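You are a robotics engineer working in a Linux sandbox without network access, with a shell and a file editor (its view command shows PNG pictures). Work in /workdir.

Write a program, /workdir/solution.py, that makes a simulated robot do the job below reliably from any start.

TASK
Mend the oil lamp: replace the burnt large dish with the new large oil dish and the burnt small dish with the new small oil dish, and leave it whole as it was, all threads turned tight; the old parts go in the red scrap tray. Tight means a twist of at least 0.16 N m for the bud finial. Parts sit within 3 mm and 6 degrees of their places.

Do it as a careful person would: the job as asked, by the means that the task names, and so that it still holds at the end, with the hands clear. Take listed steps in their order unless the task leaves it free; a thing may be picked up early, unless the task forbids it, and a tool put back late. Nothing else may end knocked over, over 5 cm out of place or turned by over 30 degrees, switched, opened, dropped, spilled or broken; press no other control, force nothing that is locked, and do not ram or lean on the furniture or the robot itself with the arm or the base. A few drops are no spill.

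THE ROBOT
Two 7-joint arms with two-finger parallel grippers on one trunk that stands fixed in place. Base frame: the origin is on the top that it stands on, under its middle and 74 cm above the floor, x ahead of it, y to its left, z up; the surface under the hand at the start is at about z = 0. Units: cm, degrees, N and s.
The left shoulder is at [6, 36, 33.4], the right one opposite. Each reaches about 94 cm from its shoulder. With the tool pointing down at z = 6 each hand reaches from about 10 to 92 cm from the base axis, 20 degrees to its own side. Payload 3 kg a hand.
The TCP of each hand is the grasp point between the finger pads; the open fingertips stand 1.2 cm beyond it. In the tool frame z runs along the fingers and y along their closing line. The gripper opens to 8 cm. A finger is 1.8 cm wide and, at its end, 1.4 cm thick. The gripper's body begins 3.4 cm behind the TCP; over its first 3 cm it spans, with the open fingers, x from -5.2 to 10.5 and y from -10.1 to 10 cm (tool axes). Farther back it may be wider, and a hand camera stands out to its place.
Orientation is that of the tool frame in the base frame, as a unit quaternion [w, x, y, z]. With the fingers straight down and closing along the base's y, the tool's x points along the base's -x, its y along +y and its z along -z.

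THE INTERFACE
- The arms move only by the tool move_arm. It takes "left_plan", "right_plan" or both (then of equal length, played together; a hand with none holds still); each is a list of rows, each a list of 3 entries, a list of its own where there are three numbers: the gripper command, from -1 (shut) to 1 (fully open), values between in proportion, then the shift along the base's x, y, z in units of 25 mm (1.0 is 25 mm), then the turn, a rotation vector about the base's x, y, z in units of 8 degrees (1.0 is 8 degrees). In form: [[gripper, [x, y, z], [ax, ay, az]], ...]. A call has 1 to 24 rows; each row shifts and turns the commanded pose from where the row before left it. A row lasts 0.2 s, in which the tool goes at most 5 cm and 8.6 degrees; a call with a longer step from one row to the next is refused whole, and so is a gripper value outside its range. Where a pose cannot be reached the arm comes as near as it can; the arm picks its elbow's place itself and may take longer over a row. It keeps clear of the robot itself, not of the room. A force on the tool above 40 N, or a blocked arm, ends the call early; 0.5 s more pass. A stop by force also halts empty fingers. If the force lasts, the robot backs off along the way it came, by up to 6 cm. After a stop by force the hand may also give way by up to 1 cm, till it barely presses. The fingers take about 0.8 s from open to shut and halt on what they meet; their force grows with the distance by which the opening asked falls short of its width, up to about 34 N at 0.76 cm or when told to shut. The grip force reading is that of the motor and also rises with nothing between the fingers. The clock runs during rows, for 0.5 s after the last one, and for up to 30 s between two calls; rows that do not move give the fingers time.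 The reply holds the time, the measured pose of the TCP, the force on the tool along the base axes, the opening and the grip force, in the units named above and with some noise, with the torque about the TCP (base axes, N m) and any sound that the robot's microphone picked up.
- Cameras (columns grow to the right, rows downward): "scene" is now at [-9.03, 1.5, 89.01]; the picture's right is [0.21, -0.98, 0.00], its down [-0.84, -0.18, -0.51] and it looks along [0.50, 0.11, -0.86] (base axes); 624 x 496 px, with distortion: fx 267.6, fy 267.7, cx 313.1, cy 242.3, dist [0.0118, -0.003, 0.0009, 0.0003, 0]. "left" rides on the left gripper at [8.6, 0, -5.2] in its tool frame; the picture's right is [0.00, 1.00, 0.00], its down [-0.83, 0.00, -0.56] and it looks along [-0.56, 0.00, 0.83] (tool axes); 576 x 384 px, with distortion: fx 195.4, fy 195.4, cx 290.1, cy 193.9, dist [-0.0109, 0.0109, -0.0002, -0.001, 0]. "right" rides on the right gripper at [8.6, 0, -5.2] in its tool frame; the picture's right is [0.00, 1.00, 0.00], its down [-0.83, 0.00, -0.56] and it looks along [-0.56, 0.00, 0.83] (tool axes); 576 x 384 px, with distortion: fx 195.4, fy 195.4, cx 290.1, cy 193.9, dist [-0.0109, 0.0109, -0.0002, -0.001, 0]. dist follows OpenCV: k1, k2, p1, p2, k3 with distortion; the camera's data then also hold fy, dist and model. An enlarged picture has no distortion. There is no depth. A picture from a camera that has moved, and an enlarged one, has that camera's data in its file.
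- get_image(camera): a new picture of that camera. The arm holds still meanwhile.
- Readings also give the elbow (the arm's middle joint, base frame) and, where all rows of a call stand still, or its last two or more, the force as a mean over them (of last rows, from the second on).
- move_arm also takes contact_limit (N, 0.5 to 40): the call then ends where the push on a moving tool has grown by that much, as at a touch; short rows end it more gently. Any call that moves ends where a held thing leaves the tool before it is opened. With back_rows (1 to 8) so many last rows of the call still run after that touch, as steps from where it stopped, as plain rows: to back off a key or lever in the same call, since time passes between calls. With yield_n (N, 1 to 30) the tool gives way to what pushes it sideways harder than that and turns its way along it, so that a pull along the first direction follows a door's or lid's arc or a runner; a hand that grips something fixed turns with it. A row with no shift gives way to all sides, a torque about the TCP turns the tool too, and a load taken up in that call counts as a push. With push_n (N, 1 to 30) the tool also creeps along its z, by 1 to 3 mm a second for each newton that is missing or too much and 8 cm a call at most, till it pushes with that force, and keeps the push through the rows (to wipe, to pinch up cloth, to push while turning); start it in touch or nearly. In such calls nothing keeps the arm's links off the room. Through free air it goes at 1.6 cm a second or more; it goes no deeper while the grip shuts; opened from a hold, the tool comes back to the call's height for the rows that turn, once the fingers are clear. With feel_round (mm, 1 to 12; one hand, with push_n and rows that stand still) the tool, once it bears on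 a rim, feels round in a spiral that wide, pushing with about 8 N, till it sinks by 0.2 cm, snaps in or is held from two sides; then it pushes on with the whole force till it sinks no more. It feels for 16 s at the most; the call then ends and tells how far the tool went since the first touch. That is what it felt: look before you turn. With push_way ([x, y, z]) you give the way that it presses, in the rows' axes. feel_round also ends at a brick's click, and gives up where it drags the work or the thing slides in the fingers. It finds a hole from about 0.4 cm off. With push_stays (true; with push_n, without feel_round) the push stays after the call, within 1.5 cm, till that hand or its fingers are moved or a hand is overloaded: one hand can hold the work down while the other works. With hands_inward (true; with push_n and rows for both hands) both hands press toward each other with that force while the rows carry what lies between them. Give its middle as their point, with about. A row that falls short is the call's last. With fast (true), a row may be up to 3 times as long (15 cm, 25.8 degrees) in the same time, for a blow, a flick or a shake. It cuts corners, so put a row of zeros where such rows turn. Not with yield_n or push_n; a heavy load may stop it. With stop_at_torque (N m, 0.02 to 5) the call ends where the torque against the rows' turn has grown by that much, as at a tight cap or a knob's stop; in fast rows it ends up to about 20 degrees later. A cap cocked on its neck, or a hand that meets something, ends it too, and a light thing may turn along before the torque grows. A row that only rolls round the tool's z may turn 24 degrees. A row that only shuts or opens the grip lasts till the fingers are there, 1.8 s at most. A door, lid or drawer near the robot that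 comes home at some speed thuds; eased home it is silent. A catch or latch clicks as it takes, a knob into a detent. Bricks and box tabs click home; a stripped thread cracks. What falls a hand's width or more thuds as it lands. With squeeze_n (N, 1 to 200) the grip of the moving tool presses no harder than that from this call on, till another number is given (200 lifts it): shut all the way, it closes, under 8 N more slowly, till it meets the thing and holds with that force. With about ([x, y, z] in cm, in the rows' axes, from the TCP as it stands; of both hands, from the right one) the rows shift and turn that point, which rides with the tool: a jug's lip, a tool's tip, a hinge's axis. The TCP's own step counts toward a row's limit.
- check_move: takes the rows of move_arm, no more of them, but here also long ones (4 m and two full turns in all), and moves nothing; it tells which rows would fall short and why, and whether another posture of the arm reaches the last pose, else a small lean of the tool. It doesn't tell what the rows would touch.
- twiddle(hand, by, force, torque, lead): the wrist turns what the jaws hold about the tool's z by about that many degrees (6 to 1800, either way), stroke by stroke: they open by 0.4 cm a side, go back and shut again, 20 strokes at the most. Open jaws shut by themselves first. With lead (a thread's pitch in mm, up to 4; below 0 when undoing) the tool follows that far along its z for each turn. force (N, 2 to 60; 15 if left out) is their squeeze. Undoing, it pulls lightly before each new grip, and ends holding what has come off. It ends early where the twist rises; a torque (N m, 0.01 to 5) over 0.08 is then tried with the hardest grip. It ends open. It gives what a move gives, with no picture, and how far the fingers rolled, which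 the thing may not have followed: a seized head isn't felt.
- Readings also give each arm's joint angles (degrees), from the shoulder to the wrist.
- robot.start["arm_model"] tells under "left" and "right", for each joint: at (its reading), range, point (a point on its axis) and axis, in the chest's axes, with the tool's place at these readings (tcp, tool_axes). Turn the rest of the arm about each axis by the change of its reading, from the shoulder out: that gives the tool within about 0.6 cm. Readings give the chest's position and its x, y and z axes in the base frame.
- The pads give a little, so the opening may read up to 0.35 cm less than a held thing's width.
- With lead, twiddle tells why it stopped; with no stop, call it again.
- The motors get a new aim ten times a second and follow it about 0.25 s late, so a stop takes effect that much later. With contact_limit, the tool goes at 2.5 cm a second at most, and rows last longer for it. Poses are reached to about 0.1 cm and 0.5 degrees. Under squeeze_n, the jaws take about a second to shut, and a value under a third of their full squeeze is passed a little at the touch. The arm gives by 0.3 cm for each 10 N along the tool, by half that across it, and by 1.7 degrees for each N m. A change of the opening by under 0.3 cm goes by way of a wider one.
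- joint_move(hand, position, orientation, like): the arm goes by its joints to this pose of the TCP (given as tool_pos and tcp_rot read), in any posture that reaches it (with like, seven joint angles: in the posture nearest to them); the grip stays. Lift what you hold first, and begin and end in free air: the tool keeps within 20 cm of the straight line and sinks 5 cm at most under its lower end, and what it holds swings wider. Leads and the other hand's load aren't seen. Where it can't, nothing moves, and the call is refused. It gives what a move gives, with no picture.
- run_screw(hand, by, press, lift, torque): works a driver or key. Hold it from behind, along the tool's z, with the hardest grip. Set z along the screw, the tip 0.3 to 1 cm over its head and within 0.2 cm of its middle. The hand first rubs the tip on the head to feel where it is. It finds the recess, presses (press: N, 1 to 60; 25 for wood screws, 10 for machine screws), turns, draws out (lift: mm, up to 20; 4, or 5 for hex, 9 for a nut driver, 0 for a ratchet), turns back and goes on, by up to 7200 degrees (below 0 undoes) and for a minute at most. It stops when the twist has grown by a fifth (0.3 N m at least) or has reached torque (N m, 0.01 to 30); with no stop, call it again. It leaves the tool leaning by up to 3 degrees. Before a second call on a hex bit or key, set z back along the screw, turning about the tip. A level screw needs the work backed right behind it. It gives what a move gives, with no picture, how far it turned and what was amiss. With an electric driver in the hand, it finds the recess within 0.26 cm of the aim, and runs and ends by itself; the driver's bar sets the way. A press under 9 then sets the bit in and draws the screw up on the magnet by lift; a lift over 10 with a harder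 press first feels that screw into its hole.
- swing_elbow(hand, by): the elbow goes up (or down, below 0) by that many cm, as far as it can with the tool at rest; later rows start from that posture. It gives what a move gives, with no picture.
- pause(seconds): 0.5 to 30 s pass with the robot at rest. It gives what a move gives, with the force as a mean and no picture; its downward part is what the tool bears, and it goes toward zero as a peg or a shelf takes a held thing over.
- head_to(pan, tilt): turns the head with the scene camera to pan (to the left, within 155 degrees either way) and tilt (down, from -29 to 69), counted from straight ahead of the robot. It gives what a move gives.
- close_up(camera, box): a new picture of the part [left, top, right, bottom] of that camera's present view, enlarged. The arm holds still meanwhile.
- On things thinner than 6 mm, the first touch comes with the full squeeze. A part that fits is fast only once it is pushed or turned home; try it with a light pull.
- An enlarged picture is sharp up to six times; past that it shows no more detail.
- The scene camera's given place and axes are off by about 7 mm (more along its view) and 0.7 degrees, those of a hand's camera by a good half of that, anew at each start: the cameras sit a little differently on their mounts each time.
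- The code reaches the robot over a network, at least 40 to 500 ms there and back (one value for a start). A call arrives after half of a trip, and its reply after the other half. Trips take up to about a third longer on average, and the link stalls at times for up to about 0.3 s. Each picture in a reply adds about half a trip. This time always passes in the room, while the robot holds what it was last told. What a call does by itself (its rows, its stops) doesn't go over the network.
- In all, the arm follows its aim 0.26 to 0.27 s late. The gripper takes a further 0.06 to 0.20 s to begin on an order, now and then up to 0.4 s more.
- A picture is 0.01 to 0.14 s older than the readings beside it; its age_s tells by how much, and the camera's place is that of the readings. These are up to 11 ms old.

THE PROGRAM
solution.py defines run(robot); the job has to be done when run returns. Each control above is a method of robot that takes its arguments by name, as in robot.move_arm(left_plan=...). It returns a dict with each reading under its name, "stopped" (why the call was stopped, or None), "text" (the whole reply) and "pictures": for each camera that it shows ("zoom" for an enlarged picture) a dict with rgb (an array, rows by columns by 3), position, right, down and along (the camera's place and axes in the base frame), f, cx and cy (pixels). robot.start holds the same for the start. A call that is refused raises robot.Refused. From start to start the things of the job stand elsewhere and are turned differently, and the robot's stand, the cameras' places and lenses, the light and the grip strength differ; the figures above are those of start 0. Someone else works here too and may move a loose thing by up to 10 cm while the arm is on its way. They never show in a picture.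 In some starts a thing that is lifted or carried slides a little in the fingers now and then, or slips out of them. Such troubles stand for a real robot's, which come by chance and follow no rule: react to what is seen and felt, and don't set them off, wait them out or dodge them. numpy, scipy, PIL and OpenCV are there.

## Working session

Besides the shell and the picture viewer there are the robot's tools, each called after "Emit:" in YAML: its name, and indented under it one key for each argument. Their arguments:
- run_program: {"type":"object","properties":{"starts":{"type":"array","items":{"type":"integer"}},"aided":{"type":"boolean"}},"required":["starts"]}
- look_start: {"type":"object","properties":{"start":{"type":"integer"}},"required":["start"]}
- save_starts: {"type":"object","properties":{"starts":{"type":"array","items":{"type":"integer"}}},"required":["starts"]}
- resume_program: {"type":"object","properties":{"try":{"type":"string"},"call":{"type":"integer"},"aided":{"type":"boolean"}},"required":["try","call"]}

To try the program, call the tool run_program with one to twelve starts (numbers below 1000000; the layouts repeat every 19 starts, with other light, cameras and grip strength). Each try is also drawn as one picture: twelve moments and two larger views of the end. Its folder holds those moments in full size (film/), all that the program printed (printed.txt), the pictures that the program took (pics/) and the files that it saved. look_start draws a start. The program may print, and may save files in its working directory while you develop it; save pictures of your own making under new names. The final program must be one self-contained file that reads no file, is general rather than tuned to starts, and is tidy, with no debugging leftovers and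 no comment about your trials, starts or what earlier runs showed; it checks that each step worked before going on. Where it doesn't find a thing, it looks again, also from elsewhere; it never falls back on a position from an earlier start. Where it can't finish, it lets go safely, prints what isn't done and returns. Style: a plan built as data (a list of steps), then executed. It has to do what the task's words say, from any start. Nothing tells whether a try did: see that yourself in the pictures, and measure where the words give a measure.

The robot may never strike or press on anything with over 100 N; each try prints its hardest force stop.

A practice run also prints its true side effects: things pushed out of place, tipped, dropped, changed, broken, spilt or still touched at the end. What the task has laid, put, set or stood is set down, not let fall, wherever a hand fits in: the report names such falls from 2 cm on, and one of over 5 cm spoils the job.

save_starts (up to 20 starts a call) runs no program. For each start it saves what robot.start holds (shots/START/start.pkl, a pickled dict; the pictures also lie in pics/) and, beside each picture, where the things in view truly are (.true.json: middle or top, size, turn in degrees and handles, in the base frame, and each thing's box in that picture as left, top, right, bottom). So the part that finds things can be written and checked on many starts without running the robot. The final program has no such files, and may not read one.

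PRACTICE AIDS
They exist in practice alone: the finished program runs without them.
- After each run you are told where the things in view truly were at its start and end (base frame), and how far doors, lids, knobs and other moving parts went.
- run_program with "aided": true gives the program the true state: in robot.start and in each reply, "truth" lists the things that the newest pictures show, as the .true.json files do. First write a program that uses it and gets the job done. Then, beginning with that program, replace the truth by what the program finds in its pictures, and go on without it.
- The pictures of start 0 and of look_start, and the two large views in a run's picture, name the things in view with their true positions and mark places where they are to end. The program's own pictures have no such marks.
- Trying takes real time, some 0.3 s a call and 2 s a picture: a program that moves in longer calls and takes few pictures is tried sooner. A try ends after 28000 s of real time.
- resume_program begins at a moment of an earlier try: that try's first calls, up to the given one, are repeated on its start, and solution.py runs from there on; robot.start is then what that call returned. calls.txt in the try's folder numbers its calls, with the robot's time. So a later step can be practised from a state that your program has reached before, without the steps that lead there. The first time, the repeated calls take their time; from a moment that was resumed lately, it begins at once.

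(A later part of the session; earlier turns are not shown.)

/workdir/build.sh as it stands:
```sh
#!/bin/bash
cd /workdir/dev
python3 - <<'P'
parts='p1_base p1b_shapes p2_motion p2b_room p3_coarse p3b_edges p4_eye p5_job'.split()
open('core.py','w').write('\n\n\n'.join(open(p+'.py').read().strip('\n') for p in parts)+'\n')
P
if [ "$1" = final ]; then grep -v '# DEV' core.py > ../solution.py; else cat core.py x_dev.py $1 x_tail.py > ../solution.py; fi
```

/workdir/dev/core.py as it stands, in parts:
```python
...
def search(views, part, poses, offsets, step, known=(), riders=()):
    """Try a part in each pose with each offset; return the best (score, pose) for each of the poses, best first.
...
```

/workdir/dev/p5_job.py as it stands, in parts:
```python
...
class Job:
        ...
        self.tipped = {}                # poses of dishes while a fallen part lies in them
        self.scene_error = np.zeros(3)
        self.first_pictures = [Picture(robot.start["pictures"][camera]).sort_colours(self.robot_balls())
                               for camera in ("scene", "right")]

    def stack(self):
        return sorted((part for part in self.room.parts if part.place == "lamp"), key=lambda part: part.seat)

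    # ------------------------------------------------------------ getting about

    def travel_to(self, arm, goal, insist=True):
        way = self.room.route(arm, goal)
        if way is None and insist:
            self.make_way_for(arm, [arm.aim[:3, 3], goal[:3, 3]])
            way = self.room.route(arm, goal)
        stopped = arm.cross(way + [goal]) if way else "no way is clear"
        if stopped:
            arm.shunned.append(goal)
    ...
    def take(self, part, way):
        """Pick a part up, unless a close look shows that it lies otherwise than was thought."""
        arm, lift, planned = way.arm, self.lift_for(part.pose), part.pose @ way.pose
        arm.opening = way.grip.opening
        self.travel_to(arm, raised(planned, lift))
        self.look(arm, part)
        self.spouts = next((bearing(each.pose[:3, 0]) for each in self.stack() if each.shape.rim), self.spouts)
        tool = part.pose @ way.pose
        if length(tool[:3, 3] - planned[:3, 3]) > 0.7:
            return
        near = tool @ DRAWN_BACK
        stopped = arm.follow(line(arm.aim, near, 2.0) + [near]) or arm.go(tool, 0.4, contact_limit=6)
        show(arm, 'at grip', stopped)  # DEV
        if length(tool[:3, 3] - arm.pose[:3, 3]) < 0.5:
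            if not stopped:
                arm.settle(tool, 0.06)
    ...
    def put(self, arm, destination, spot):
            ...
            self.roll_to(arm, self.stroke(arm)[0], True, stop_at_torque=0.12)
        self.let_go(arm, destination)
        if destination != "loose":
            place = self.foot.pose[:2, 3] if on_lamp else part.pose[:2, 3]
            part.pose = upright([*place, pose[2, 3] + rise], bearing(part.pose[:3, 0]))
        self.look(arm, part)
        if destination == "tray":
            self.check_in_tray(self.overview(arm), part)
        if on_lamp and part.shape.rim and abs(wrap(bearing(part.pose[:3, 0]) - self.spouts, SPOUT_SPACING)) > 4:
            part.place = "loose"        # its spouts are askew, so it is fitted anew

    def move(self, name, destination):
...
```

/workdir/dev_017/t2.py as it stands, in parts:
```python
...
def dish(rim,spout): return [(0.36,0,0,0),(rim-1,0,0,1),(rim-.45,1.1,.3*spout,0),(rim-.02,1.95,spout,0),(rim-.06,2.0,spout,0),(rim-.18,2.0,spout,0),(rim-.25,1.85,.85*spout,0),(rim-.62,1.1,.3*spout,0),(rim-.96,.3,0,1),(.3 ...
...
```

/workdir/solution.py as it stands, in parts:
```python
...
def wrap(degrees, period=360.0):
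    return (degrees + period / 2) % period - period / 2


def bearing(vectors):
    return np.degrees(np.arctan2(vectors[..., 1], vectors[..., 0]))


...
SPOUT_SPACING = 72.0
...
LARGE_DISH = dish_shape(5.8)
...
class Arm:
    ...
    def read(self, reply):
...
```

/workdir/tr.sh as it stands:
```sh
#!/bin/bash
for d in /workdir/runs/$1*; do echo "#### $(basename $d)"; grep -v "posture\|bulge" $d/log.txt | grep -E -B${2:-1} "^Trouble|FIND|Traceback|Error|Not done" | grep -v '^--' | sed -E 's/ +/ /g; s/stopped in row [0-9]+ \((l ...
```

Emit:
run_program:
  starts: [3014,3020,3021,3022,3023,3024,3025,3026]
  aided: false

```text
start 3014: the program ran to its end; ended at 595 s after 390 calls; force stops 0; side effects: none; picture: runs/056_start3014/film.png
truly, at the start (base frame, cm): oil lamp foot middle [50.9, 13.3, 5.7], turned -100.0 degrees; large oil dish middle [19.9, 10.4, 1.0], turned 17.0 degrees; lamp stem middle [50.9, 13.3, 7.5], turned -100.0 degrees; small oil dish middle [34.8, 42.4, 1.0], turned -32.0 degrees; bud finial middle [50.9, 13.3, 13.5], turned -100.0 degrees; burnt large dish middle [50.6, 13.4, 5.4], turned -100.0 degrees; burnt small dish middle [50.7, 13.3, 11.3], turned -100.0 degrees; scrap top [39.0, -21.0, 0.4], turned -90.0 degrees; leaflet middle [69.7, 9.4, 13.3], turned -91.0 degrees
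truly, at the end (base frame, cm): oil lamp foot middle [50.9, 13.3, 5.7], turned -100.0 degrees; large oil dish middle [51.2, 13.4, 5.4], turned 116.0 degrees; lamp stem middle [51.0, 13.3, 7.5], turned -103.0 degrees; small oil dish middle [50.9, 13.1, 11.3], turned -27.0 degrees; bud finial middle [50.9, 13.3, 13.5], turned 12.0 degrees; burnt large dish middle [43.8, -20.8, 1.4], turned -111.0 degrees; burnt small dish middle [32.0, -24.5, 1.4], turned -126.0 degrees; scrap top [39.0, -21.0, 0.4], turned -90.0 degrees
0 troubles / The lamp is mended. 247 MB

start 3020: the program ran to its end; ended at 676 s after 434 calls; force stops 0; side effects: none; picture: runs/056_start3020/film.png
truly, at the start (base frame, cm): oil lamp foot middle [28.3, -27.5, 5.7], turned -111.0 degrees; large oil dish middle [19.9, -5.9, 1.0], turned 27.0 degrees; lamp stem middle [28.3, -27.5, 7.5], turned -111.0 degrees; small oil dish middle [18.2, 10.5, 1.0], turned -144.0 degrees; bud finial middle [28.3, -27.5, 13.5], turned -111.0 degrees; burnt large dish middle [28.0, -27.4, 5.4], turned -111.0 degrees; burnt small dish middle [28.0, -27.4, 11.3], turned -111.0 degrees; scrap top [29.0, -56.0, 0.4], turned -90.0 degrees; leaflet middle [54.9, -20.1, 13.3], turned -95.0 degrees; red scrap tray middle [29.0, -56.0, 1.1], turned -90.0 degrees
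truly, at the end (base frame, cm): oil lamp foot middle [28.3, -27.5, 5.7], turned -111.0 degrees; large oil dish middle [28.4, -27.8, 5.4], turned 33.0 degrees; small oil dish middle [28.1, -27.7, 11.3], turned -40.0 degrees; bud finial middle [28.3, -27.5, 13.5], turned 14.0 degrees; burnt large dish middle [34.4, -54.1, 1.4], turned 114.0 degrees; burnt small dish middle [22.2, -59.9, 1.4], turned -157.0 degrees; scrap top [29.0, -56.0, 0.4], turned -90.0 degrees; red scrap tray middle [29.0, -56.0, 1.1], turned -90.0 degrees
0 troubles / The lamp is mended. 260 MB

start 3021: the program ran to its end; ended at 705 s after 456 calls; force stops 0; side effects: none; picture: runs/056_start3021/film.png
truly, at the start (base frame, cm): oil lamp foot middle [18.1, 2.9, 5.7], turned -102.0 degrees; large oil dish middle [21.8, 53.3, 1.0], turned -80.0 degrees; small oil dish middle [35.7, 25.2, 1.0], turned -61.0 degrees; bud finial middle [18.1, 2.9, 13.5], turned -102.0 degrees; burnt large dish middle [17.7, 3.0, 5.4], turned -102.0 degrees; burnt small dish middle [17.8, 3.0, 11.3], turned -102.0 degrees; scrap top [29.0, -21.0, 0.4], turned -90.0 degrees; leaflet middle [58.1, 15.4, 13.3], turned -87.0 degrees
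truly, at the end (base frame, cm): oil lamp foot middle [18.1, 2.9, 5.7], turned -102.0 degrees; large oil dish middle [18.0, 3.3, 5.4], turned -173.0 degrees; small oil dish middle [18.0, 2.8, 11.3], turned -29.0 degrees; bud finial middle [18.1, 2.9, 13.5], turned 52.0 degrees; burnt large dish middle [33.7, -21.2, 1.4], turned -141.0 degrees; burnt small dish middle [21.4, -21.3, 1.4], turned -96.0 degrees; scrap top [29.0, -21.0, 0.4], turned -90.0 degrees; red scrap tray middle [29.0, -21.0, 1.1], turned -90.0 degrees
0 troubles / The lamp is mended. 241 MB

start 3022: the program ran to its end; ended at 738 s after 430 calls; force stops 0; side effects: none; picture: runs/056_start3022/film.png
truly, at the start (base frame, cm): oil lamp foot middle [37.8, -13.3, 5.7], turned -52.0 degrees; large oil dish middle [22.0, 3.3, 1.0], turned 88.0 degrees; lamp stem middle [37.8, -13.3, 7.5], turned -52.0 degrees; small oil dish middle [7.0, 20.0, 1.0], turned 108.0 degrees; bud finial middle [37.8, -13.3, 13.5], turned -52.0 degrees; burnt large dish middle [37.6, -13.5, 5.4], turned -52.0 degrees; burnt small dish middle [37.6, -13.4, 11.3], turned -52.0 degrees; scrap top [56.6, -36.8, 0.4], turned -45.0 degrees; leaflet middle [63.0, -0.1, 13.3], turned -42.0 degrees; red scrap tray middle [56.6, -36.8, 1.1], turned -45.0 degrees
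truly, at the end (base frame, cm): oil lamp foot middle [37.8, -13.3, 5.7], turned -52.0 degrees; large oil dish middle [38.1, -13.3, 5.4], turned 92.0 degrees; lamp stem middle [37.8, -13.3, 7.5], turned -52.0 degrees; small oil dish middle [38.1, -13.3, 11.3], turned 92.0 degrees; bud finial middle [37.8, -13.3, 13.5], turned 45.0 degrees; burnt large dish middle [59.9, -32.8, 1.4], turned -143.0 degrees; burnt small dish middle [48.8, -39.1, 1.4], turned -8.0 degrees; scrap top [56.6, -36.8, 0.4], turned -45.0 degrees
0 troubles / The lamp is mended. 243 MB

start 3023: the program ran to its end; ended at 882 s after 536 calls; force stops 0; side effects: none; picture: runs/056_start3023/film.png
truly, at the start (base frame, cm): oil lamp foot middle [40.6, -15.1, 5.7], turned -34.0 degrees; large oil dish middle [13.6, -16.1, 1.0], turned -161.0 degrees; lamp stem middle [40.6, -15.1, 7.5], turned -34.0 degrees; small oil dish middle [27.9, 9.1, 1.0], turned 124.0 degrees; bud finial middle [40.6, -15.1, 13.5], turned -34.0 degrees; burnt large dish middle [40.4, -15.4, 5.4], turned -34.0 degrees; burnt small dish middle [40.5, -15.3, 11.3], turned -34.0 degrees; scrap top [56.6, -36.8, 0.4], turned -45.0 degrees; leaflet middle [62.6, 3.4, 13.3], turned -45.0 degrees; red scrap tray middle [56.6, -36.8, 1.1], turned -45.0 degrees
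truly, at the end (base frame, cm): oil lamp foot middle [40.6, -15.0, 5.7], turned -34.0 degrees; large oil dish middle [40.6, -14.7, 5.4], turned 179.0 degrees; lamp stem middle [40.7, -15.0, 7.5], turned -103.0 degrees; small oil dish middle [40.8, -15.0, 11.3], turned 106.0 degrees; bud finial middle [40.6, -15.0, 13.5], turned 117.0 degrees; burnt large dish middle [59.9, -32.6, 1.4], turned -129.0 degrees; burnt small dish middle [49.1, -39.4, 1.4], turned -20.0 degrees; scrap top [56.6, -36.8, 0.4], turned -45.0 degrees
3 troubles / The lamp is mended. 290 MB

start 3024: the program ran to its end; ended at 736 s after 406 calls; force stops 0; side effects: none; picture: runs/056_start3024/film.png
truly, at the start (base frame, cm): oil lamp foot middle [39.5, -23.8, 5.7], turned -65.0 degrees; large oil dish middle [20.5, -11.4, 1.0], turned 178.0 degrees; lamp stem middle [39.5, -23.8, 7.5], turned -65.0 degrees; small oil dish middle [49.4, 8.7, 1.0], turned -157.0 degrees; bud finial middle [39.5, -23.8, 13.5], turned -65.0 degrees; burnt large dish middle [39.2, -23.9, 5.4], turned -65.0 degrees; burnt small dish middle [39.3, -23.9, 11.3], turned -65.0 degrees; scrap top [39.0, -51.0, 0.4], turned -90.0 degrees; leaflet middle [70.9, -27.1, 13.3], turned -91.0 degrees; red scrap tray middle [39.0, -51.0, 1.1], turned -90.0 degrees
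truly, at the end (base frame, cm): oil lamp foot middle [39.5, -23.8, 5.7], turned -65.0 degrees; large oil dish middle [39.7, -23.6, 5.4], turned 151.0 degrees; lamp stem middle [39.5, -23.8, 7.5], turned -64.0 degrees; small oil dish middle [39.6, -23.5, 11.3], turned 150.0 degrees; bud finial middle [39.5, -23.8, 13.5], turned -79.0 degrees; burnt large dish middle [43.8, -51.6, 1.4], turned -69.0 degrees; burnt small dish middle [31.6, -46.8, 1.4], turned -55.0 degrees; scrap top [39.0, -51.0, 0.4], turned -90.0 degrees; red scrap tray middle [39.0, -51.0, 1.1], turned -90.0 degrees
0 troubles / The lamp is mended. 258 MB

start 3025: the program ran to its end; ended at 791 s after 475 calls; force stops 0; side effects: none; picture: runs/056_start3025/film.png
truly, at the start (base frame, cm): oil lamp foot middle [32.6, -17.4, 5.7], turned -85.0 degrees; large oil dish middle [17.0, 0.7, 1.0], turned -45.0 degrees; lamp stem middle [32.6, -17.4, 7.5], turned -85.0 degrees; small oil dish middle [9.1, 19.4, 1.0], turned -156.0 degrees; bud finial middle [32.6, -17.4, 13.5], turned -85.0 degrees; burnt large dish middle [32.3, -17.4, 5.4], turned -85.0 degrees; burnt small dish middle [32.4, -17.4, 11.3], turned -85.0 degrees; scrap top [56.6, -36.8, 0.4], turned -45.0 degrees; leaflet middle [64.5, 0.2, 13.3], turned -44.0 degrees; red scrap tray middle [56.6, -36.8, 1.1], turned -45.0 degrees
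truly, at the end (base frame, cm): oil lamp foot middle [32.6, -17.3, 5.7], turned -85.0 degrees; large oil dish middle [32.3, -17.2, 5.4], turned -85.0 degrees; lamp stem middle [32.5, -17.3, 7.5], turned -69.0 degrees; small oil dish middle [32.4, -17.0, 11.3], turned -157.0 degrees; bud finial middle [32.6, -17.3, 13.5], turned -37.0 degrees; burnt large dish middle [61.3, -34.7, 1.4], turned -39.0 degrees; burnt small dish middle [48.8, -38.8, 1.4], turned -84.0 degrees; scrap top [56.6, -36.8, 0.4], turned -45.0 degrees
1 troubles / The lamp is mended. 241 MB

start 3026: the program ran to its end; ended at 797 s after 459 calls; force stops 0; side effects: none; picture: runs/056_start3026/film.png
truly, at the start (base frame, cm): oil lamp foot middle [20.6, -15.4, 5.7], turned -61.0 degrees; large oil dish middle [30.4, -33.1, 1.0], turned -91.0 degrees; small oil dish middle [13.7, 2.4, 1.0], turned 108.0 degrees; bud finial middle [20.6, -15.4, 13.5], turned -61.0 degrees; burnt large dish middle [20.3, -15.5, 5.4], turned -61.0 degrees; burnt small dish middle [20.4, -15.5, 11.3], turned -61.0 degrees; leaflet middle [52.4, -30.4, 13.3], turned -88.0 degrees; red scrap tray middle [24.0, -56.0, 1.1], turned -90.0 degrees
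truly, at the end (base frame, cm): oil lamp foot middle [20.6, -15.4, 5.7], turned -61.0 degrees; large oil dish middle [20.4, -15.2, 5.4], turned -133.0 degrees; lamp stem middle [20.6, -15.3, 7.5], turned -59.0 degrees; small oil dish middle [20.8, -15.4, 11.3], turned 83.0 degrees; bud finial middle [20.6, -15.4, 13.5], turned -7.0 degrees; burnt large dish middle [18.6, -56.3, 1.4], turned -144.0 degrees; burnt small dish middle [31.0, -55.9, 1.4], turned 172.0 degrees; scrap top [24.0, -56.0, 0.4], turned -90.0 degrees; red scrap tray middle [24.0, -56.0, 1.1], turned -90.0 degrees; leaflet middle [52.4, -30.4, 13.3], turned -88.0 degrees
1 troubles / The lamp is mended. 253 MB
```

```bash
cd /workdir && ./tr.sh 056 4; f(){ grep -v "posture\|bulge\|STOP" $1 | sed -E 's/ +/ /g; s/\)?: the force on the tool ch.*/ !/' | cut -c1-140; }; f runs/056_start3023/log.txt | sed -n '/put the burnt large/,/ do 0.5/p' | grep -v "hand sup\|at grip"; python3 - <<'P'
import glob,re,numpy as np
num=lambda s:np.array(list(map(float,s.split())))
for d in sorted(glob.glob('/workdir/runs/056_*')):
    L=[l for l in open(d+'/log.txt') if not re.search('posture|bulge|STOP',l)]
    out=[]
    for i,l in enumerate(L):
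        m=re.search(r'over \[(.*?)\] aim \[(.*?)\]',l)
        if m:
            n=re.search(r'lower (\S+) off \[(.*?)\]',L[i+1])
            if n: out.append(f"{L[i-1].split()[2][:1] if 'dish' in L[i-1] else L[i-1].split()[1][:2]}:{np.hypot(*num(m[1])[:2]):.2f}>{np.hypot(*num(n[2])[:2]):.2f}({n[1]})")
    print(d[-4:],*out)
P
```

```text
#### 056_start3014
#### 056_start3020
#### 056_start3021
#### 056_start3022
#### 056_start3023
burnt small dish right tray None 3.0
 v11 burnt small dish lamp sup 0.79 0.77 at [ 40.7 -15.05 10.3 ] lean 0.0 yaw 20
 at grip F [0.4 0. 0.2] w 1.27 
 STOP right 188.9  the held thing left the tool
Trouble: the burnt small dish slipped out of the right hand
 lead 0.88 [ 50.6 -22.2] last [ 40.71 -15.02 16.25]
 FIND v12 burnt small dish n 631 sup 0.38 [ 50.2 -26.34 5.1 ] at [ 49.53 -25.68 4.76] lean 70.5 yaw 67
 FIND v16 burnt small dish n 5574 sup 0.88 [ 40.65 -14.98 11.31] at [ 40.65 -14.98 10.31] lean 0.2 yaw 19
burnt large dish right tray None 3.0
 v30 burnt large dish lamp sup 0.92 0.88 at [ 40.71 -15.1 4.4 ] lean 0.0 yaw 20
 at grip F [-0.4 0. -0.7] w 1.34 
 STOP right 393.9  the held thing left the tool
Trouble: the burnt large dish slipped out of the right hand
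 lead 0.69 [ 44.6 -15. ] last [ 40.71 -15.06 11.38]
 FIND v31 burnt large dish n 1571 sup 0.90 [ 40.62 -14.99 5.4 ] at [ 40.63 -14.99 4.4 ] lean 0.4 yaw 21
 at grip F [ 0.1 0.9 -0.4] w 1.28 
 v62 new small dish hand sup 0.90 0.90 at [27.7 9.03 5.04] lean 1.9 yaw 33
FORCED turn
 STOP left 630.6  the held thing left the tool
Trouble: the new small dish slipped out of the left hand
 lead 1.0 [30.72 1.76] last [35. -4.79 14.47]
 FIND v63 new small dish n 578 sup 0.84 [30.54 1.51 0.86] at [30.55 1.51 -0.14] lean 0.2 yaw 40
#### 056_start3024
#### 056_start3025
 STOP left 134.2  the force on the tool changed by as much as was asked
 undo 0.56 F [1. 0. 0.9] w 2.45 
 STOP left 146.1  the force on the tool changed by as much as was asked
 undo 0.62 F [ 2.8 0.5 -0.4] w 2.42 
Trouble: the finial slipped out of the left hand
== stand the finial aside 159.6 18.2
 lead 0.45 [ 5.76 -31.7 ] last [ 32.62 -17.42 18.75]
 FIND v8 finial n 6490 sup 0.83 [ 32.62 -17.33 14.09] at [ 32.62 -17.33 11.19] lean 0.1 yaw 71
#### 056_start3026
 v28 new large dish table sup 0.76 0.76 at [ 30.72 -33.11 0. ] lean 0.0 yaw 35
new large dish left lamp None 1.81
 v29 new large dish table sup 0.84 0.84 at [ 30.71 -33.11 0. ] lean 0.0 yaw 35
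 at grip F [ 0.7 -0.3 -0.7] w 1.28 
Trouble: the new large dish slipped out of the left hand
 lead 1.0 [ 30.73 -32.78] last [ 30.79 -33.02 5.95]
 FIND v30 new large dish n 578 sup 0.84 [ 30.78 -32.81 1.01] at [ 30.77 -32.81 0.01] lean 0.4 yaw 36
== put the burnt large dish in the tray 369.6 340.6
burnt large dish right tray None 3.0
 v30 burnt large dish lamp sup 0.92 0.88 at [ 40.71 -15.1 4.4 ] lean 0.0 yaw 20
Trouble: the burnt large dish slipped out of the right hand
 lead 0.69 [ 44.6 -15. ] last [ 40.71 -15.06 11.38]
 FIND v31 burnt large dish n 1571 sup 0.90 [ 40.62 -14.99 5.4 ] at [ 40.63 -14.99 4.4 ] lean 0.4 yaw 21
burnt large dish right tray None 3.0
 v35 burnt large dish loose sup 0.89 0.89 at [ 40.62 -15.09 4.39] lean 0.3 yaw 20
 tray 0 [0. 0.] 0 -> 0.64 [0. 0.] 0
 lower 0.42 off [ 19.44 -17.78 0.46] F [ 0.4 -0.4 0. ] w 0.35 d !
 v39 burnt large dish tray sup 0.86 0.86 at [ 60.14 -32.82 0.4 ] lean 0.0 yaw 69
 in tray burnt large dish -1.0 -1.0 1.0
== fit the new large dish 462.5 494.7
new large dish left lamp None 1.86
 v41 new large dish table sup 0.90 0.90 at [ 13.69 -16.34 0. ] lean 0.0 yaw 37
new large dish left lamp None 1.86
 v42 new large dish table sup 0.87 0.87 at [ 13.69 -16.35 0. ] lean 0.0 yaw 37
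FORCED turn
 v44 foot lamp sup 0.81 0.81 at [ 40.6 -15.01 0. ] lean 0.0 yaw 0
 over [-0.01 -0.02 11.64] aim [-0.01 0.08 0. ] F [-0.8 0.3 -2.6] w 0.31 
 lower -0.09 off [-0. -0.02 10.61] F [ 0.1 0.3 -1.7] w 0.31 
 lower 0.34 off [-0.03 0.03 4.39] F [-0.3 -0.3 -1.7] w 0.31  !
 v47 new large dish lamp sup 0.91 0.87 at [ 40.6 -15. 4.4] lean 0.0 yaw 28
new large dish left lamp None 3.0
 v48 new large dish loose sup 0.84 0.84 at [ 40.57 -15.03 4.4 ] lean 0.5 yaw 28
 v50 foot lamp sup 0.81 0.81 at [ 40.64 -15.03 0. ] lean 0.0 yaw 0
 over [-0.05 0.03 11.75] aim [ 0.05 -0.03 -0.1 ] F [-0.8 -0.6 -1. ] w 0.35 
 lower 0.80 off [-0.01 -0. 11.5 ] F [-0.8 -0.3 -1. ] w 0.35  !
 lower -0.02 off [-0.01 0.01 10.68] F [ 0.2 0.4 -2.4] w 0.35 
 lower 5.35 off [0.02 0.02 9.4 ] F [ 0.4 0.5 -1.4] w 0.35  !
 lower 0.59 off [0.04 0. 4.65] F [ 0.6 -0.1 -1.2] w 0.35  !
 lower 0.50 off [ 0.05 -0.04 4.57] F [-0.6 0.4 -0.1] w 0.35  !
 v53 new large dish lamp sup 0.88 0.84 at [ 40.59 -15.05 4.4 ] lean 0.0 yaw 17
== fit the stem 570.5 502.4
stem left lamp None 2.08
 v54 stem table sup 0.94 0.94 at [ 30.08 -26.89 0. ] lean 0.0 yaw 12
 v56 new large dish lamp sup 0.80 0.76 at [ 40.53 -15.04 4.4 ] lean 0.0 yaw 17
 over [ 0.03 -0.01 11.66] aim [0.11 0.02 0.08] F [-0.2 -0.6 -1.5] w 2.71 
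 lower -0.05 off [ 0.05 0.05 10.65] F [-0.2 -1.6 -2.1] w 2.71 
 lower 0.39 off [0.04 0.01 4.74] F [-0.4 -1.5 -2.1] w 2.66  !
 v59 stem lamp sup 0.85 0.92 at [ 40.7 -14.99 4.7 ] lean 0.0 yaw 12
== fit the new small dish 606.3 580.3
new small dish left lamp None 1.86
 v60 new small dish table sup 0.92 0.92 at [27.76 9.05 0. ] lean 0.0 yaw 34
new small dish left lamp None 1.86
 v61 new small dish table sup 0.81 0.81 at [27.69 9.08 0. ] lean 0.0 yaw 34
FORCED turn
Trouble: the new small dish slipped out of the left hand
 lead 1.0 [30.72 1.76] last [35. -4.79 14.47]
 FIND v63 new small dish n 578 sup 0.84 [30.54 1.51 0.86] at [30.55 1.51 -0.14] lean 0.2 yaw 40
new small dish left lamp None 1.86
 v67 new small dish table sup 0.80 0.80 at [30.48 1.53 0. ] lean 0.0 yaw 39
 v69 stem lamp sup 0.93 0.93 at [ 40.66 -14.96 4.7 ] lean 0.0 yaw 12
 over [-0.03 -0. 11.62] aim [ 0.11 -0.12 -0.09] F [-0.4 0.5 -0.3] w 0.32 
 lower -0.04 off [ 0.13 -0.07 10.65] F [-0.5 0.9 -0.5] w 0.32 
 lower 0.42 off [ 0.11 -0.1 10.37] F [1. 0.6 0.2] w 0.32  !
 v72 new small dish lamp sup 0.84 0.79 at [ 40.63 -15.06 10.3 ] lean 0.0 yaw 16
== screw the finial on tight 727.1 702.3
finial left lamp None 1.88
 v73 finial table sup 0.86 0.86 at [ 32.98 -32.97 0. ] lean 0.0 yaw 42
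 v75 new small dish lamp sup 0.83 0.86 at [ 40.64 -15.12 10.3 ] lean 0.0 yaw 16
 over [-0.02 -0.03 11.65] aim [-0.1 -0.1 -0.03] F [ 0.1 0.8 -0.8] w 2.43 
 lower 0.32 off [-0.03 0. 11.19] F [-0.1 1.2 -0.7] w 2.43  !
 v78 finial lamp sup 0.89 0.82 at [ 40.66 -15.02 11.22] lean 0.0 yaw 21
 v79 finial lamp sup 0.90 0.81 at [ 40.68 -15.02 11.22] lean 0.0 yaw 21
 v79 finial lamp sup 0.80 0.80 at [ 40.66 -14.98 11.12] lean 0.0 yaw 0
 do 0.52 F [-5.1 6.2 5. ] w 2.43 
3014 l:0.06>0.14(-0.12) l:0.05>0.09(-0.04) st:0.01>0.01(0.02) s:0.12>0.07(-0.19) s:0.04>0.10(0.12) fi:0.04>0.08(0.35)
3020 l:0.09>0.14(-0.08) l:0.10>0.10(-0.00) st:0.02>0.10(-0.24) s:0.05>0.06(0.68) s:0.06>0.03(0.69) fi:0.06>0.05(0.30)
3021 l:0.04>0.10(-0.08) l:0.04>0.06(0.60) st:0.07>0.04(-0.04) s:0.04>0.06(-0.07) s:0.06>0.07(-0.05) fi:0.03>0.04(0.33)
3022 l:0.03>0.03(0.01) l:0.09>0.07(-0.12) st:0.05>0.06(-0.04) s:0.01>0.02(-0.13) s:0.00>0.02(-0.00) fi:0.03>0.09(0.25)
3023 l:0.02>0.02(-0.09) l:0.06>0.01(0.80) st:0.03>0.07(-0.05) s:0.03>0.15(-0.04) fi:0.04>0.03(0.32)
3024 l:0.09>0.11(0.04) l:0.10>0.08(0.61) st:0.09>0.06(0.60) s:0.08>0.05(-0.07) s:0.06>0.05(0.69) fi:0.03>0.03(0.39)
3025 l:0.05>0.02(0.01) l:0.11>0.13(0.02) st:0.06>0.08(-0.15) s:0.05>0.10(-0.06) s:0.02>0.01(0.02) fi:0.04>0.02(0.27)
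3026 l:0.08>0.09(-0.13) l:0.06>0.01(0.02) st:0.07>0.09(-0.04) s:0.02>0.04(-0.02) s:0.00>0.03(-0.13) fi:0.05>0.05(0.35)
```

```bash
cd /workdir && python3 - <<'P'
p='dev/p5_job.py';s=open(p).read()
def rep(a,b):
    global s
    assert s.count(a)==1,a
    s=s.replace(a,b)
rep('''        self.spouts = next((bearing(each.pose[:3, 0]) for each in self.stack() if each.shape.rim), self.spouts)
''','''        self.note_spouts()
''')
rep('''        if on_lamp and part.shape.rim and abs(wrap(bearing(part.pose[:3, 0]) - self.spouts, SPOUT_SPACING)) > 4:
            part.place = "loose"        # its spouts are askew, so it is fitted anew
''','''        if on_lamp and part.shape.rim and self.skew(part) > 3:
            part.place = "loose"        # so that it is fitted anew
''')
rep('''    # ------------------------------------------------------------ getting about
''','''    def skew(self, dish):
        """How far the spouts of a dish are from pointing as they should."""
        return abs(wrap(bearing(dish.pose[:3, 0]) - self.spouts, SPOUT_SPACING))

    def note_spouts(self):
        """Take the spouts' way from the old large dish, or from the new one if the lamp was turned since."""
        for part in self.stack():
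            if part.shape is LARGE_DISH and (part.colour == "dark" or self.skew(part) > 5):
                self.spouts = bearing(part.pose[:3, 0])

    # ------------------------------------------------------------ getting about
''')
open(p,'w').write(s)
P
./build.sh && python3 -c "import ast;ast.parse(open('solution.py').read())"
```

```text
(no output)
```

Emit:
run_program:
  starts: [3027,3028,3029,3030,3031,3032,3033,3034,3035,3036,3037,3038]
  aided: false

```text
start 3027: the program ran to its end; ended at 641 s after 367 calls; force stops 0; side effects: none; picture: runs/057_start3027/film.png
truly, at the start (base frame, cm): oil lamp foot middle [32.3, -22.8, 5.7], turned -100.0 degrees; large oil dish middle [15.1, -9.7, 1.0], turned -59.0 degrees; lamp stem middle [32.3, -22.8, 7.5], turned -100.0 degrees; small oil dish middle [27.8, 8.5, 1.0], turned -84.0 degrees; bud finial middle [32.3, -22.8, 13.5], turned -100.0 degrees; burnt large dish middle [32.0, -22.8, 5.4], turned -100.0 degrees; burnt small dish middle [32.1, -22.8, 11.3], turned -100.0 degrees; scrap top [56.6, -36.8, 0.4], turned -45.0 degrees; leaflet middle [62.3, -0.5, 13.3], turned -47.0 degrees; red scrap tray middle [56.6, -36.8, 1.1], turned -45.0 degrees
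truly, at the end (base frame, cm): oil lamp foot middle [32.3, -22.8, 5.7], turned -100.0 degrees; large oil dish middle [31.9, -22.7, 5.4], turned -100.0 degrees; lamp stem middle [32.4, -22.8, 7.5], turned -67.0 degrees; small oil dish middle [32.2, -22.9, 11.3], turned -28.0 degrees; bud finial middle [32.3, -22.8, 13.5], turned -85.0 degrees; burnt large dish middle [59.3, -33.1, 1.4], turned -96.0 degrees; burnt small dish middle [54.3, -44.4, 1.4], turned -95.0 degrees; scrap top [56.6, -36.8, 0.4], turned -45.0 degrees
1 troubles / The lamp is mended. 240 MB

start 3028: the program ran to its end; ended at 787 s after 413 calls; force stops 0; side effects: none; picture: runs/057_start3028/film.png
truly, at the start (base frame, cm): oil lamp foot middle [32.6, -19.5, 5.7], turned -155.0 degrees; large oil dish middle [38.2, 25.2, 1.0], turned -81.0 degrees; lamp stem middle [32.6, -19.5, 7.5], turned -155.0 degrees; small oil dish middle [20.4, 17.1, 1.0], turned 127.0 degrees; bud finial middle [32.6, -19.5, 13.5], turned -155.0 degrees; burnt large dish middle [32.5, -19.2, 5.4], turned -155.0 degrees; burnt small dish middle [32.5, -19.3, 11.3], turned -155.0 degrees; scrap top [34.0, -46.0, 0.4], turned -90.0 degrees; leaflet middle [56.4, -8.6, 13.3], turned -99.0 degrees; red scrap tray middle [34.0, -46.0, 1.1], turned -90.0 degrees
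truly, at the end (base frame, cm): oil lamp foot middle [32.5, -19.5, 5.7], turned -155.0 degrees; large oil dish middle [32.2, -19.6, 5.4], turned -83.0 degrees; lamp stem middle [32.6, -19.5, 7.5], turned -156.0 degrees; small oil dish middle [32.4, -19.4, 11.3], turned -155.0 degrees; bud finial middle [32.5, -19.5, 13.5], turned -97.0 degrees; burnt large dish middle [39.6, -44.3, 1.4], turned 54.0 degrees; scrap top [34.0, -46.0, 0.4], turned -90.0 degrees
0 troubles / The lamp is mended. 250 MB

start 3029: the program ran to its end; ended at 3142 s after 1408 calls; force stops 0; side effects: none; picture: runs/057_start3029/film.png
truly, at the start (base frame, cm): oil lamp foot middle [28.8, -21.3, 5.7], turned -60.0 degrees; large oil dish middle [13.0, -12.5, 1.0], turned 142.0 degrees; lamp stem middle [28.8, -21.3, 7.5], turned -60.0 degrees; small oil dish middle [27.5, 6.5, 1.0], turned 141.0 degrees; bud finial middle [28.8, -21.3, 13.5], turned -60.0 degrees; burnt large dish middle [28.5, -21.4, 5.4], turned -60.0 degrees; burnt small dish middle [28.6, -21.4, 11.3], turned -60.0 degrees; scrap top [56.6, -36.8, 0.4], turned -45.0 degrees; leaflet middle [59.3, -2.4, 13.3], turned -48.0 degrees; red scrap tray middle [56.6, -36.8, 1.1], turned -45.0 degrees
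truly, at the end (base frame, cm): oil lamp foot middle [28.8, -21.3, 5.7], turned -60.0 degrees; large oil dish middle [29.1, -21.3, 5.4], turned 85.0 degrees; lamp stem middle [28.8, -21.2, 7.5], turned -61.0 degrees; small oil dish middle [29.1, -21.3, 11.3], turned 84.0 degrees; bud finial middle [48.0, -21.0, 1.2], turned -120.0 degrees; burnt large dish middle [58.5, -31.3, 1.4], turned 171.0 degrees; burnt small dish middle [51.6, -41.6, 1.4], turned -54.0 degrees; scrap top [56.6, -36.8, 0.4], turned -45.0 degrees
8 troubles / Not done: screw the finial on tight; check the tray and draw the hands back 242 MB

start 3030: the program ran to its end; ended at 695 s after 383 calls; force stops 0; side effects: none; picture: runs/057_start3030/film.png
truly, at the start (base frame, cm): oil lamp foot middle [35.2, -21.1, 5.7], turned -84.0 degrees; large oil dish middle [51.3, 13.2, 1.0], turned 160.0 degrees; lamp stem middle [35.2, -21.1, 7.5], turned -84.0 degrees; small oil dish middle [42.0, 28.9, 1.0], turned -147.0 degrees; bud finial middle [35.2, -21.1, 13.5], turned -84.0 degrees; burnt large dish middle [34.9, -21.1, 5.4], turned -84.0 degrees; burnt small dish middle [35.0, -21.1, 11.3], turned -84.0 degrees; scrap top [34.0, -46.0, 0.4], turned -90.0 degrees; leaflet middle [61.4, -26.2, 13.3], turned -85.0 degrees; red scrap tray middle [34.0, -46.0, 1.1], turned -90.0 degrees
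truly, at the end (base frame, cm): oil lamp foot middle [35.2, -20.9, 5.7], turned -83.0 degrees; large oil dish middle [35.1, -20.6, 5.4], turned -155.0 degrees; lamp stem middle [35.3, -20.9, 7.5], turned -88.0 degrees; small oil dish middle [35.1, -20.9, 11.3], turned -83.0 degrees; bud finial middle [35.2, -20.9, 13.5], turned -38.0 degrees; burnt large dish middle [28.7, -45.3, 1.4], turned -174.0 degrees; burnt small dish middle [41.3, -45.9, 1.4], turned -84.0 degrees; scrap top [34.0, -46.0, 0.4], turned -90.0 degrees
0 troubles / The lamp is mended. 248 MB

start 3031: the program ran to its end; ended at 600 s after 356 calls; force stops 0; side effects: none; picture: runs/057_start3031/film.png
truly, at the start (base frame, cm): oil lamp foot middle [19.3, -10.0, 5.7], turned -85.0 degrees; large oil dish middle [18.4, 11.6, 1.0], turned -69.0 degrees; small oil dish middle [29.6, 35.1, 1.0], turned -119.0 degrees; bud finial middle [19.3, -10.0, 13.5], turned -85.0 degrees; burnt large dish middle [19.0, -10.0, 5.4], turned -85.0 degrees; burnt small dish middle [19.0, -10.0, 11.3], turned -85.0 degrees; scrap top [34.0, -36.0, 0.4], turned -90.0 degrees; leaflet middle [61.6, 0.6, 13.3], turned -73.0 degrees; red scrap tray middle [34.0, -36.0, 1.1], turned -90.0 degrees
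truly, at the end (base frame, cm): oil lamp foot middle [19.3, -10.0, 5.7], turned -85.0 degrees; large oil dish middle [18.9, -10.1, 5.4], turned -85.0 degrees; small oil dish middle [19.2, -10.4, 11.3], turned -12.0 degrees; bud finial middle [19.3, -10.0, 13.5], turned -59.0 degrees; burnt large dish middle [38.4, -35.7, 1.4], turned -99.0 degrees; burnt small dish middle [26.6, -32.0, 1.4], turned -85.0 degrees; scrap top [34.0, -36.0, 0.4], turned -90.0 degrees; red scrap tray middle [34.0, -36.0, 1.1], turned -90.0 degrees
0 troubles / The lamp is mended. 244 MB

start 3032: the program ran to its end; ended at 691 s after 394 calls; force stops 0; side effects: none; picture: runs/057_start3032/film.png
truly, at the start (base frame, cm): oil lamp foot middle [46.7, -17.5, 5.7], turned -119.0 degrees; large oil dish middle [51.2, 8.9, 1.0], turned 109.0 degrees; lamp stem middle [46.7, -17.5, 7.5], turned -119.0 degrees; small oil dish middle [36.2, 30.0, 1.0], turned -91.0 degrees; bud finial middle [46.7, -17.5, 13.5], turned -119.0 degrees; burnt large dish middle [46.4, -17.4, 5.4], turned -119.0 degrees; burnt small dish middle [46.5, -17.4, 11.3], turned -119.0 degrees; scrap top [39.0, -51.0, 0.4], turned -90.0 degrees; red scrap tray middle [39.0, -51.0, 1.1], turned -90.0 degrees; leaflet middle [69.6, -29.7, 13.3], turned -96.0 degrees
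truly, at the end (base frame, cm): oil lamp foot middle [46.8, -17.6, 5.7], turned -119.0 degrees; large oil dish middle [46.9, -17.9, 5.4], turned 24.0 degrees; lamp stem middle [46.8, -17.6, 7.5], turned -122.0 degrees; small oil dish middle [46.6, -17.8, 11.3], turned -48.0 degrees; bud finial middle [46.8, -17.6, 13.5], turned 7.0 degrees; burnt large dish middle [44.2, -52.9, 1.4], turned -81.0 degrees; burnt small dish middle [32.0, -51.4, 1.4], turned -96.0 degrees; scrap top [39.0, -51.0, 0.4], turned -90.0 degrees; red scrap tray middle [39.0, -51.0, 1.1], turned -90.0 degrees
2 troubles / The lamp is mended. 263 MB

start 3033: the program ran to its end; ended at 609 s after 369 calls; force stops 0; side effects: none; picture: runs/057_start3033/film.png
truly, at the start (base frame, cm): oil lamp foot middle [50.9, 13.3, 5.7], turned -100.0 degrees; large oil dish middle [19.9, 10.4, 1.0], turned 17.0 degrees; lamp stem middle [50.9, 13.3, 7.5], turned -100.0 degrees; small oil dish middle [34.8, 42.4, 1.0], turned -32.0 degrees; bud finial middle [50.9, 13.3, 13.5], turned -100.0 degrees; burnt large dish middle [50.6, 13.4, 5.4], turned -100.0 degrees; burnt small dish middle [50.7, 13.3, 11.3], turned -100.0 degrees; scrap top [39.0, -21.0, 0.4], turned -90.0 degrees; leaflet middle [69.7, 9.4, 13.3], turned -91.0 degrees; red scrap tray middle [39.0, -21.0, 1.1], turned -90.0 degrees
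truly, at the end (base frame, cm): oil lamp foot middle [50.9, 13.5, 5.7], turned -99.0 degrees; large oil dish middle [51.2, 13.6, 5.4], turned 117.0 degrees; lamp stem middle [50.9, 13.5, 7.5], turned -88.0 degrees; small oil dish middle [50.7, 13.3, 11.3], turned -28.0 degrees; bud finial middle [50.9, 13.5, 13.5], turned 16.0 degrees; burnt large dish middle [44.3, -22.6, 1.4], turned -156.0 degrees; burnt small dish middle [31.6, -24.1, 1.4], turned -126.0 degrees; scrap top [39.0, -21.0, 0.4], turned -90.0 degrees; red scrap tray middle [39.0, -21.0, 1.1], turned -90.0 degrees
1 troubles / The lamp is mended. 242 MB

start 3034: the program ran to its end; ended at 530 s after 348 calls; force stops 0; side effects: none; picture: runs/057_start3034/film.png
truly, at the start (base frame, cm): oil lamp foot middle [39.7, -9.9, 5.7], turned -14.0 degrees; large oil dish middle [20.0, -15.9, 1.0], turned -46.0 degrees; lamp stem middle [39.7, -9.9, 7.5], turned -14.0 degrees; small oil dish middle [16.7, 12.2, 1.0], turned -98.0 degrees; bud finial middle [39.7, -9.9, 13.5], turned -14.0 degrees; burnt large dish middle [39.6, -10.2, 5.4], turned -14.0 degrees; burnt small dish middle [39.7, -10.1, 11.3], turned -14.0 degrees; scrap top [56.6, -36.8, 0.4], turned -45.0 degrees; leaflet middle [55.9, 4.9, 13.3], turned -46.0 degrees; red scrap tray middle [56.6, -36.8, 1.1], turned -45.0 degrees
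truly, at the end (base frame, cm): oil lamp foot middle [39.7, -9.9, 5.7], turned -14.0 degrees; large oil dish middle [39.6, -9.6, 5.4], turned -158.0 degrees; lamp stem middle [39.8, -9.9, 7.5], turned -68.0 degrees; small oil dish middle [39.5, -9.9, 11.3], turned -87.0 degrees; bud finial middle [39.7, -9.9, 13.5], turned 161.0 degrees; burnt large dish middle [59.6, -33.2, 1.4], turned -18.0 degrees; burnt small dish middle [48.9, -39.2, 1.4], turned 4.0 degrees; scrap top [56.6, -36.8, 0.4], turned -45.0 degrees; leaflet middle [55.9, 4.9, 13.3], turned -46.0 degrees
0 troubles / The lamp is mended. 239 MB

start 3035: the program ran to its end; ended at 577 s after 351 calls; force stops 0; side effects: none; picture: runs/057_start3035/film.png
truly, at the start (base frame, cm): oil lamp foot middle [39.9, -32.4, 5.7], turned -81.0 degrees; large oil dish middle [24.6, -14.8, 1.0], turned 174.0 degrees; lamp stem middle [39.9, -32.4, 7.5], turned -81.0 degrees; small oil dish middle [17.2, 6.6, 1.0], turned 40.0 degrees; bud finial middle [39.9, -32.4, 13.5], turned -81.0 degrees; burnt large dish middle [39.6, -32.4, 5.4], turned -81.0 degrees; burnt small dish middle [39.7, -32.4, 11.3], turned -81.0 degrees; scrap top [34.0, -56.0, 0.4], turned -90.0 degrees; leaflet middle [58.6, -31.5, 13.3], turned -89.0 degrees; red scrap tray middle [34.0, -56.0, 1.1], turned -90.0 degrees
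truly, at the end (base frame, cm): oil lamp foot middle [39.9, -32.3, 5.7], turned -81.0 degrees; large oil dish middle [39.8, -32.0, 5.4], turned -153.0 degrees; lamp stem middle [39.9, -32.3, 7.5], turned -87.0 degrees; small oil dish middle [40.0, -32.1, 11.3], turned 135.0 degrees; bud finial middle [39.9, -32.3, 13.5], turned 6.0 degrees; burnt large dish middle [38.7, -56.4, 1.4], turned -68.0 degrees; burnt small dish middle [27.2, -56.5, 1.4], turned -39.0 degrees; scrap top [34.0, -56.0, 0.4], turned -90.0 degrees; red scrap tray middle [34.0, -56.0, 1.1], turned -90.0 degrees
0 troubles / The lamp is mended. 252 MB

start 3036: the program ran to its end; ended at 635 s after 393 calls; force stops 0; side effects: none; picture: runs/057_start3036/film.png
truly, at the start (base frame, cm): oil lamp foot middle [25.4, -27.2, 5.7], turned -52.0 degrees; large oil dish middle [19.8, -4.4, 1.0], turned 29.0 degrees; lamp stem middle [25.4, -27.2, 7.5], turned -52.0 degrees; small oil dish middle [37.5, 22.9, 1.0], turned -161.0 degrees; bud finial middle [25.4, -27.2, 13.5], turned -52.0 degrees; burnt large dish middle [25.1, -27.4, 5.4], turned -52.0 degrees; burnt small dish middle [25.2, -27.4, 11.3], turned -52.0 degrees; scrap top [34.0, -56.0, 0.4], turned -90.0 degrees; leaflet middle [55.6, -22.7, 13.3], turned -95.0 degrees; red scrap tray middle [34.0, -56.0, 1.1], turned -90.0 degrees
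truly, at the end (base frame, cm): oil lamp foot middle [25.6, -27.0, 5.7], turned -48.0 degrees; large oil dish middle [25.7, -27.3, 5.4], turned 23.0 degrees; small oil dish middle [25.4, -26.8, 11.3], turned -121.0 degrees; bud finial middle [25.6, -27.0, 13.5], turned 73.0 degrees; burnt large dish middle [38.8, -53.9, 1.4], turned -159.0 degrees; burnt small dish middle [27.1, -60.4, 1.4], turned 156.0 degrees; scrap top [34.0, -56.0, 0.4], turned -90.0 degrees; red scrap tray middle [34.0, -56.0, 1.1], turned -90.0 degrees
0 troubles / The lamp is mended. 254 MB

start 3037: the program ran to its end; ended at 1058 s after 714 calls; force stops 0; side effects: none; picture: runs/057_start3037/film.png
truly, at the start (base frame, cm): oil lamp foot middle [21.3, -31.3, 5.7], turned -107.0 degrees; large oil dish middle [16.1, -10.5, 1.0], turned -29.0 degrees; small oil dish middle [17.2, 8.2, 1.0], turned -49.0 degrees; bud finial middle [21.3, -31.3, 13.5], turned -107.0 degrees; burnt large dish middle [21.0, -31.2, 5.4], turned -107.0 degrees; burnt small dish middle [21.1, -31.2, 11.3], turned -107.0 degrees; leaflet middle [57.5, -33.6, 13.3], turned -89.0 degrees
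truly, at the end (base frame, cm): oil lamp foot middle [21.3, -31.3, 5.7], turned -107.0 degrees; large oil dish middle [21.1, -31.6, 5.4], turned -36.0 degrees; small oil dish middle [21.1, -31.5, 11.3], turned -36.0 degrees; bud finial middle [21.3, -31.3, 13.5], turned -110.0 degrees; burnt large dish middle [18.5, -55.9, 1.4], turned -141.0 degrees; burnt small dish middle [30.6, -55.9, 1.4], turned -171.0 degrees; red scrap tray middle [24.0, -56.0, 1.1], turned -90.0 degrees
1 troubles / The lamp is mended. 258 MB

start 3038: the program ran to its end; ended at 655 s after 373 calls; force stops 0; side effects: none; picture: runs/057_start3038/film.png
truly, at the start (base frame, cm): oil lamp foot middle [28.7, -18.9, 5.7], turned -109.0 degrees; large oil dish middle [16.8, -2.5, 1.0], turned -173.0 degrees; lamp stem middle [28.7, -18.9, 7.5], turned -109.0 degrees; small oil dish middle [29.7, 19.8, 1.0], turned 165.0 degrees; bud finial middle [28.7, -18.9, 13.5], turned -109.0 degrees; burnt large dish middle [28.4, -18.8, 5.4], turned -109.0 degrees; burnt small dish middle [28.5, -18.8, 11.3], turned -109.0 degrees; scrap top [29.0, -51.0, 0.4], turned -90.0 degrees; leaflet middle [56.3, -19.6, 13.3], turned -99.0 degrees; red scrap tray middle [29.0, -51.0, 1.1], turned -90.0 degrees
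truly, at the end (base frame, cm): oil lamp foot middle [28.7, -18.9, 5.7], turned -109.0 degrees; large oil dish middle [28.4, -18.8, 5.4], turned -109.0 degrees; lamp stem middle [28.7, -18.8, 7.5], turned -167.0 degrees; small oil dish middle [28.7, -18.7, 11.3], turned 178.0 degrees; bud finial middle [28.7, -18.9, 13.5], turned -47.0 degrees; burnt large dish middle [24.1, -51.2, 1.4], turned 131.0 degrees; burnt small dish middle [36.8, -51.3, 1.4], turned 99.0 degrees; red scrap tray middle [29.0, -51.0, 1.1], turned -90.0 degrees
1 troubles / The lamp is mended. 247 MB
```

```bash
cd /workdir; ./tr.sh 057 2
```

```text
#### 057_start3027
 STOP right 311.6  the force on the tool changed by as much as was asked
 lower 1.06 off [26.23 -9. 1.11] F [ 0.6 -0.1 0.8] w 0.18 ): the force on the tool changed
Trouble: the burnt large dish does not go all the way down
#### 057_start3028
#### 057_start3029
 v48 finial hand sup 0.90 0.90 at [ 48.08 -21.1 4.85] lean 1.4 yaw 42
 STOP left 521.8  the held thing left the tool
Trouble: the finial slipped out of the left hand
 lead 1.0 [ 44.8 -20.6] last [ 41.48 -21.03 14.47]
 FIND v49 finial n 578 sup 0.82 [ 44.16 -20.49 1.24] at [ 46.99 -21.11 1.22] lean 89.7 yaw 50
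 lower 0.32 off [21.63 -0.92 1.23] F [0.3 0.2 0.9] w 2.39 ): the force on the tool changed
 v88 finial loose sup 0.87 0.87 at [ 50.5 -22.27 1.21] lean 90.0 yaw 58
Trouble: the finial has not come to the lamp
 lower 0.33 off [21.59 -1.12 1.22] F [-0.5 -1. 0.1] w 2.39 ): the force on the tool changed
 v128 finial loose sup 0.88 0.88 at [ 50.5 -22.57 1.22] lean 89.9 yaw 0
Trouble: the finial has not come to the lamp
 lower 0.32 off [21.62 -0.99 1.22] F [-0.4 0.8 0.1] w 2.44 ): the force on the tool changed
 v168 finial loose sup 0.86 0.86 at [ 50.53 -22.38 1.21] lean 89.9 yaw 13
Trouble: the finial has not come to the lamp
 v206 finial hand sup 0.28 0.28 at [ 49.67 -22.32 5.58] lean 86.0 yaw 29
 v207 finial hand sup 0.43 0.43 at [ 48.04 -21.39 8.95] lean 157.2 yaw 42
Trouble: cannot make out how the finial sits in the left hand
 STOP left 2219.6  the held thing left the tool
Trouble: the finial slipped out of the left hand
 lead 1.0 [ 48.6 -23. ] last [ 47.74 -21.14 6.09]
 FIND v208 finial n 586 sup 0.70 [ 48. -22.59 1.23] at [ 50.35 -24.29 1.31] lean 91.5 yaw 21
 lower 0.37 off [21.56 -1.01 1.27] F [ 0. 0. -0.5] w 2.39 ): the force on the tool changed
 v247 finial loose sup 0.89 0.89 at [ 50.5 -22.41 1.24] lean 89.6 yaw 45
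Trouble: the finial has not come to the lamp
 lower 0.41 off [21.62 -1.05 1.31] F [0. 0.7 0.4] w 2.42 ): the force on the tool changed
 v287 finial loose sup 0.88 0.88 at [ 50.54 -22.44 1.24] lean 89.0 yaw 46
Trouble: the finial has not come to the lamp
Not done: screw the finial on tight; check the tray and draw the hands back
#### 057_start3030
#### 057_start3031
#### 057_start3032
 at grip F [ 0.6 -0.6 0.3] w 1.26 
 v29 new large dish hand sup 0.80 0.80 at [51.02 8.79 5.08] lean 0.4 yaw 18
Trouble: the new large dish slipped out of the left hand
 lead 1.0 [42.85 14.7 ] last [37.21 14.51 12.24]
 FIND v30 new large dish n 578 sup 0.80 [42.23 14.55 0.95] at [42.24 14.54 -0.05] lean 0.6 yaw 1
 STOP left 508.6  the force on the tool changed by as much as was asked
 lower 0.51 off [-0.01 -0.05 11.24] F [ 0. 0.8 -0.7] w 0.34 : the force on the tool changed 
Trouble: the new small dish does not go over the rod
#### 057_start3033
 at grip F [ 0. -0.5 0.2] w 1.26 
 STOP left 285.1  the held thing left the tool
Trouble: the new large dish slipped out of the left hand
 lead 1.0 [19.23 11.49] last [19.69 10.71 6.06]
 FIND v28 new large dish n 578 sup 0.87 [19.2 11.12 1.06] at [19.2 11.12 0.06] lean 0.3 yaw 2
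#### 057_start3034
#### 057_start3035
#### 057_start3036
#### 057_start3037
 v38 new large dish hand sup 0.88 0.88 at [ 16.23 -10.12 4.89] lean 0.6 yaw 24
 STOP right 577.7  the held thing left the tool
Trouble: the new large dish slipped out of the right hand
 lead 1.0 [32.56 20.95] last [33.27 20.86 5.88]
 FIND v39 new large dish n 578 sup 0.85 [32.99 20.61 0.92] at [32.99 20.62 -0.08] lean 0.1 yaw 70
#### 057_start3038
 STOP left 382.6  the force on the tool changed by as much as was asked
 lower 5.84 off [ 0.02 -0.08 9.9 ] F [-0.2 -0.1 -1. ] w 0.37 : the force on the tool changed 
Trouble: the new large dish does not go all the way down
```

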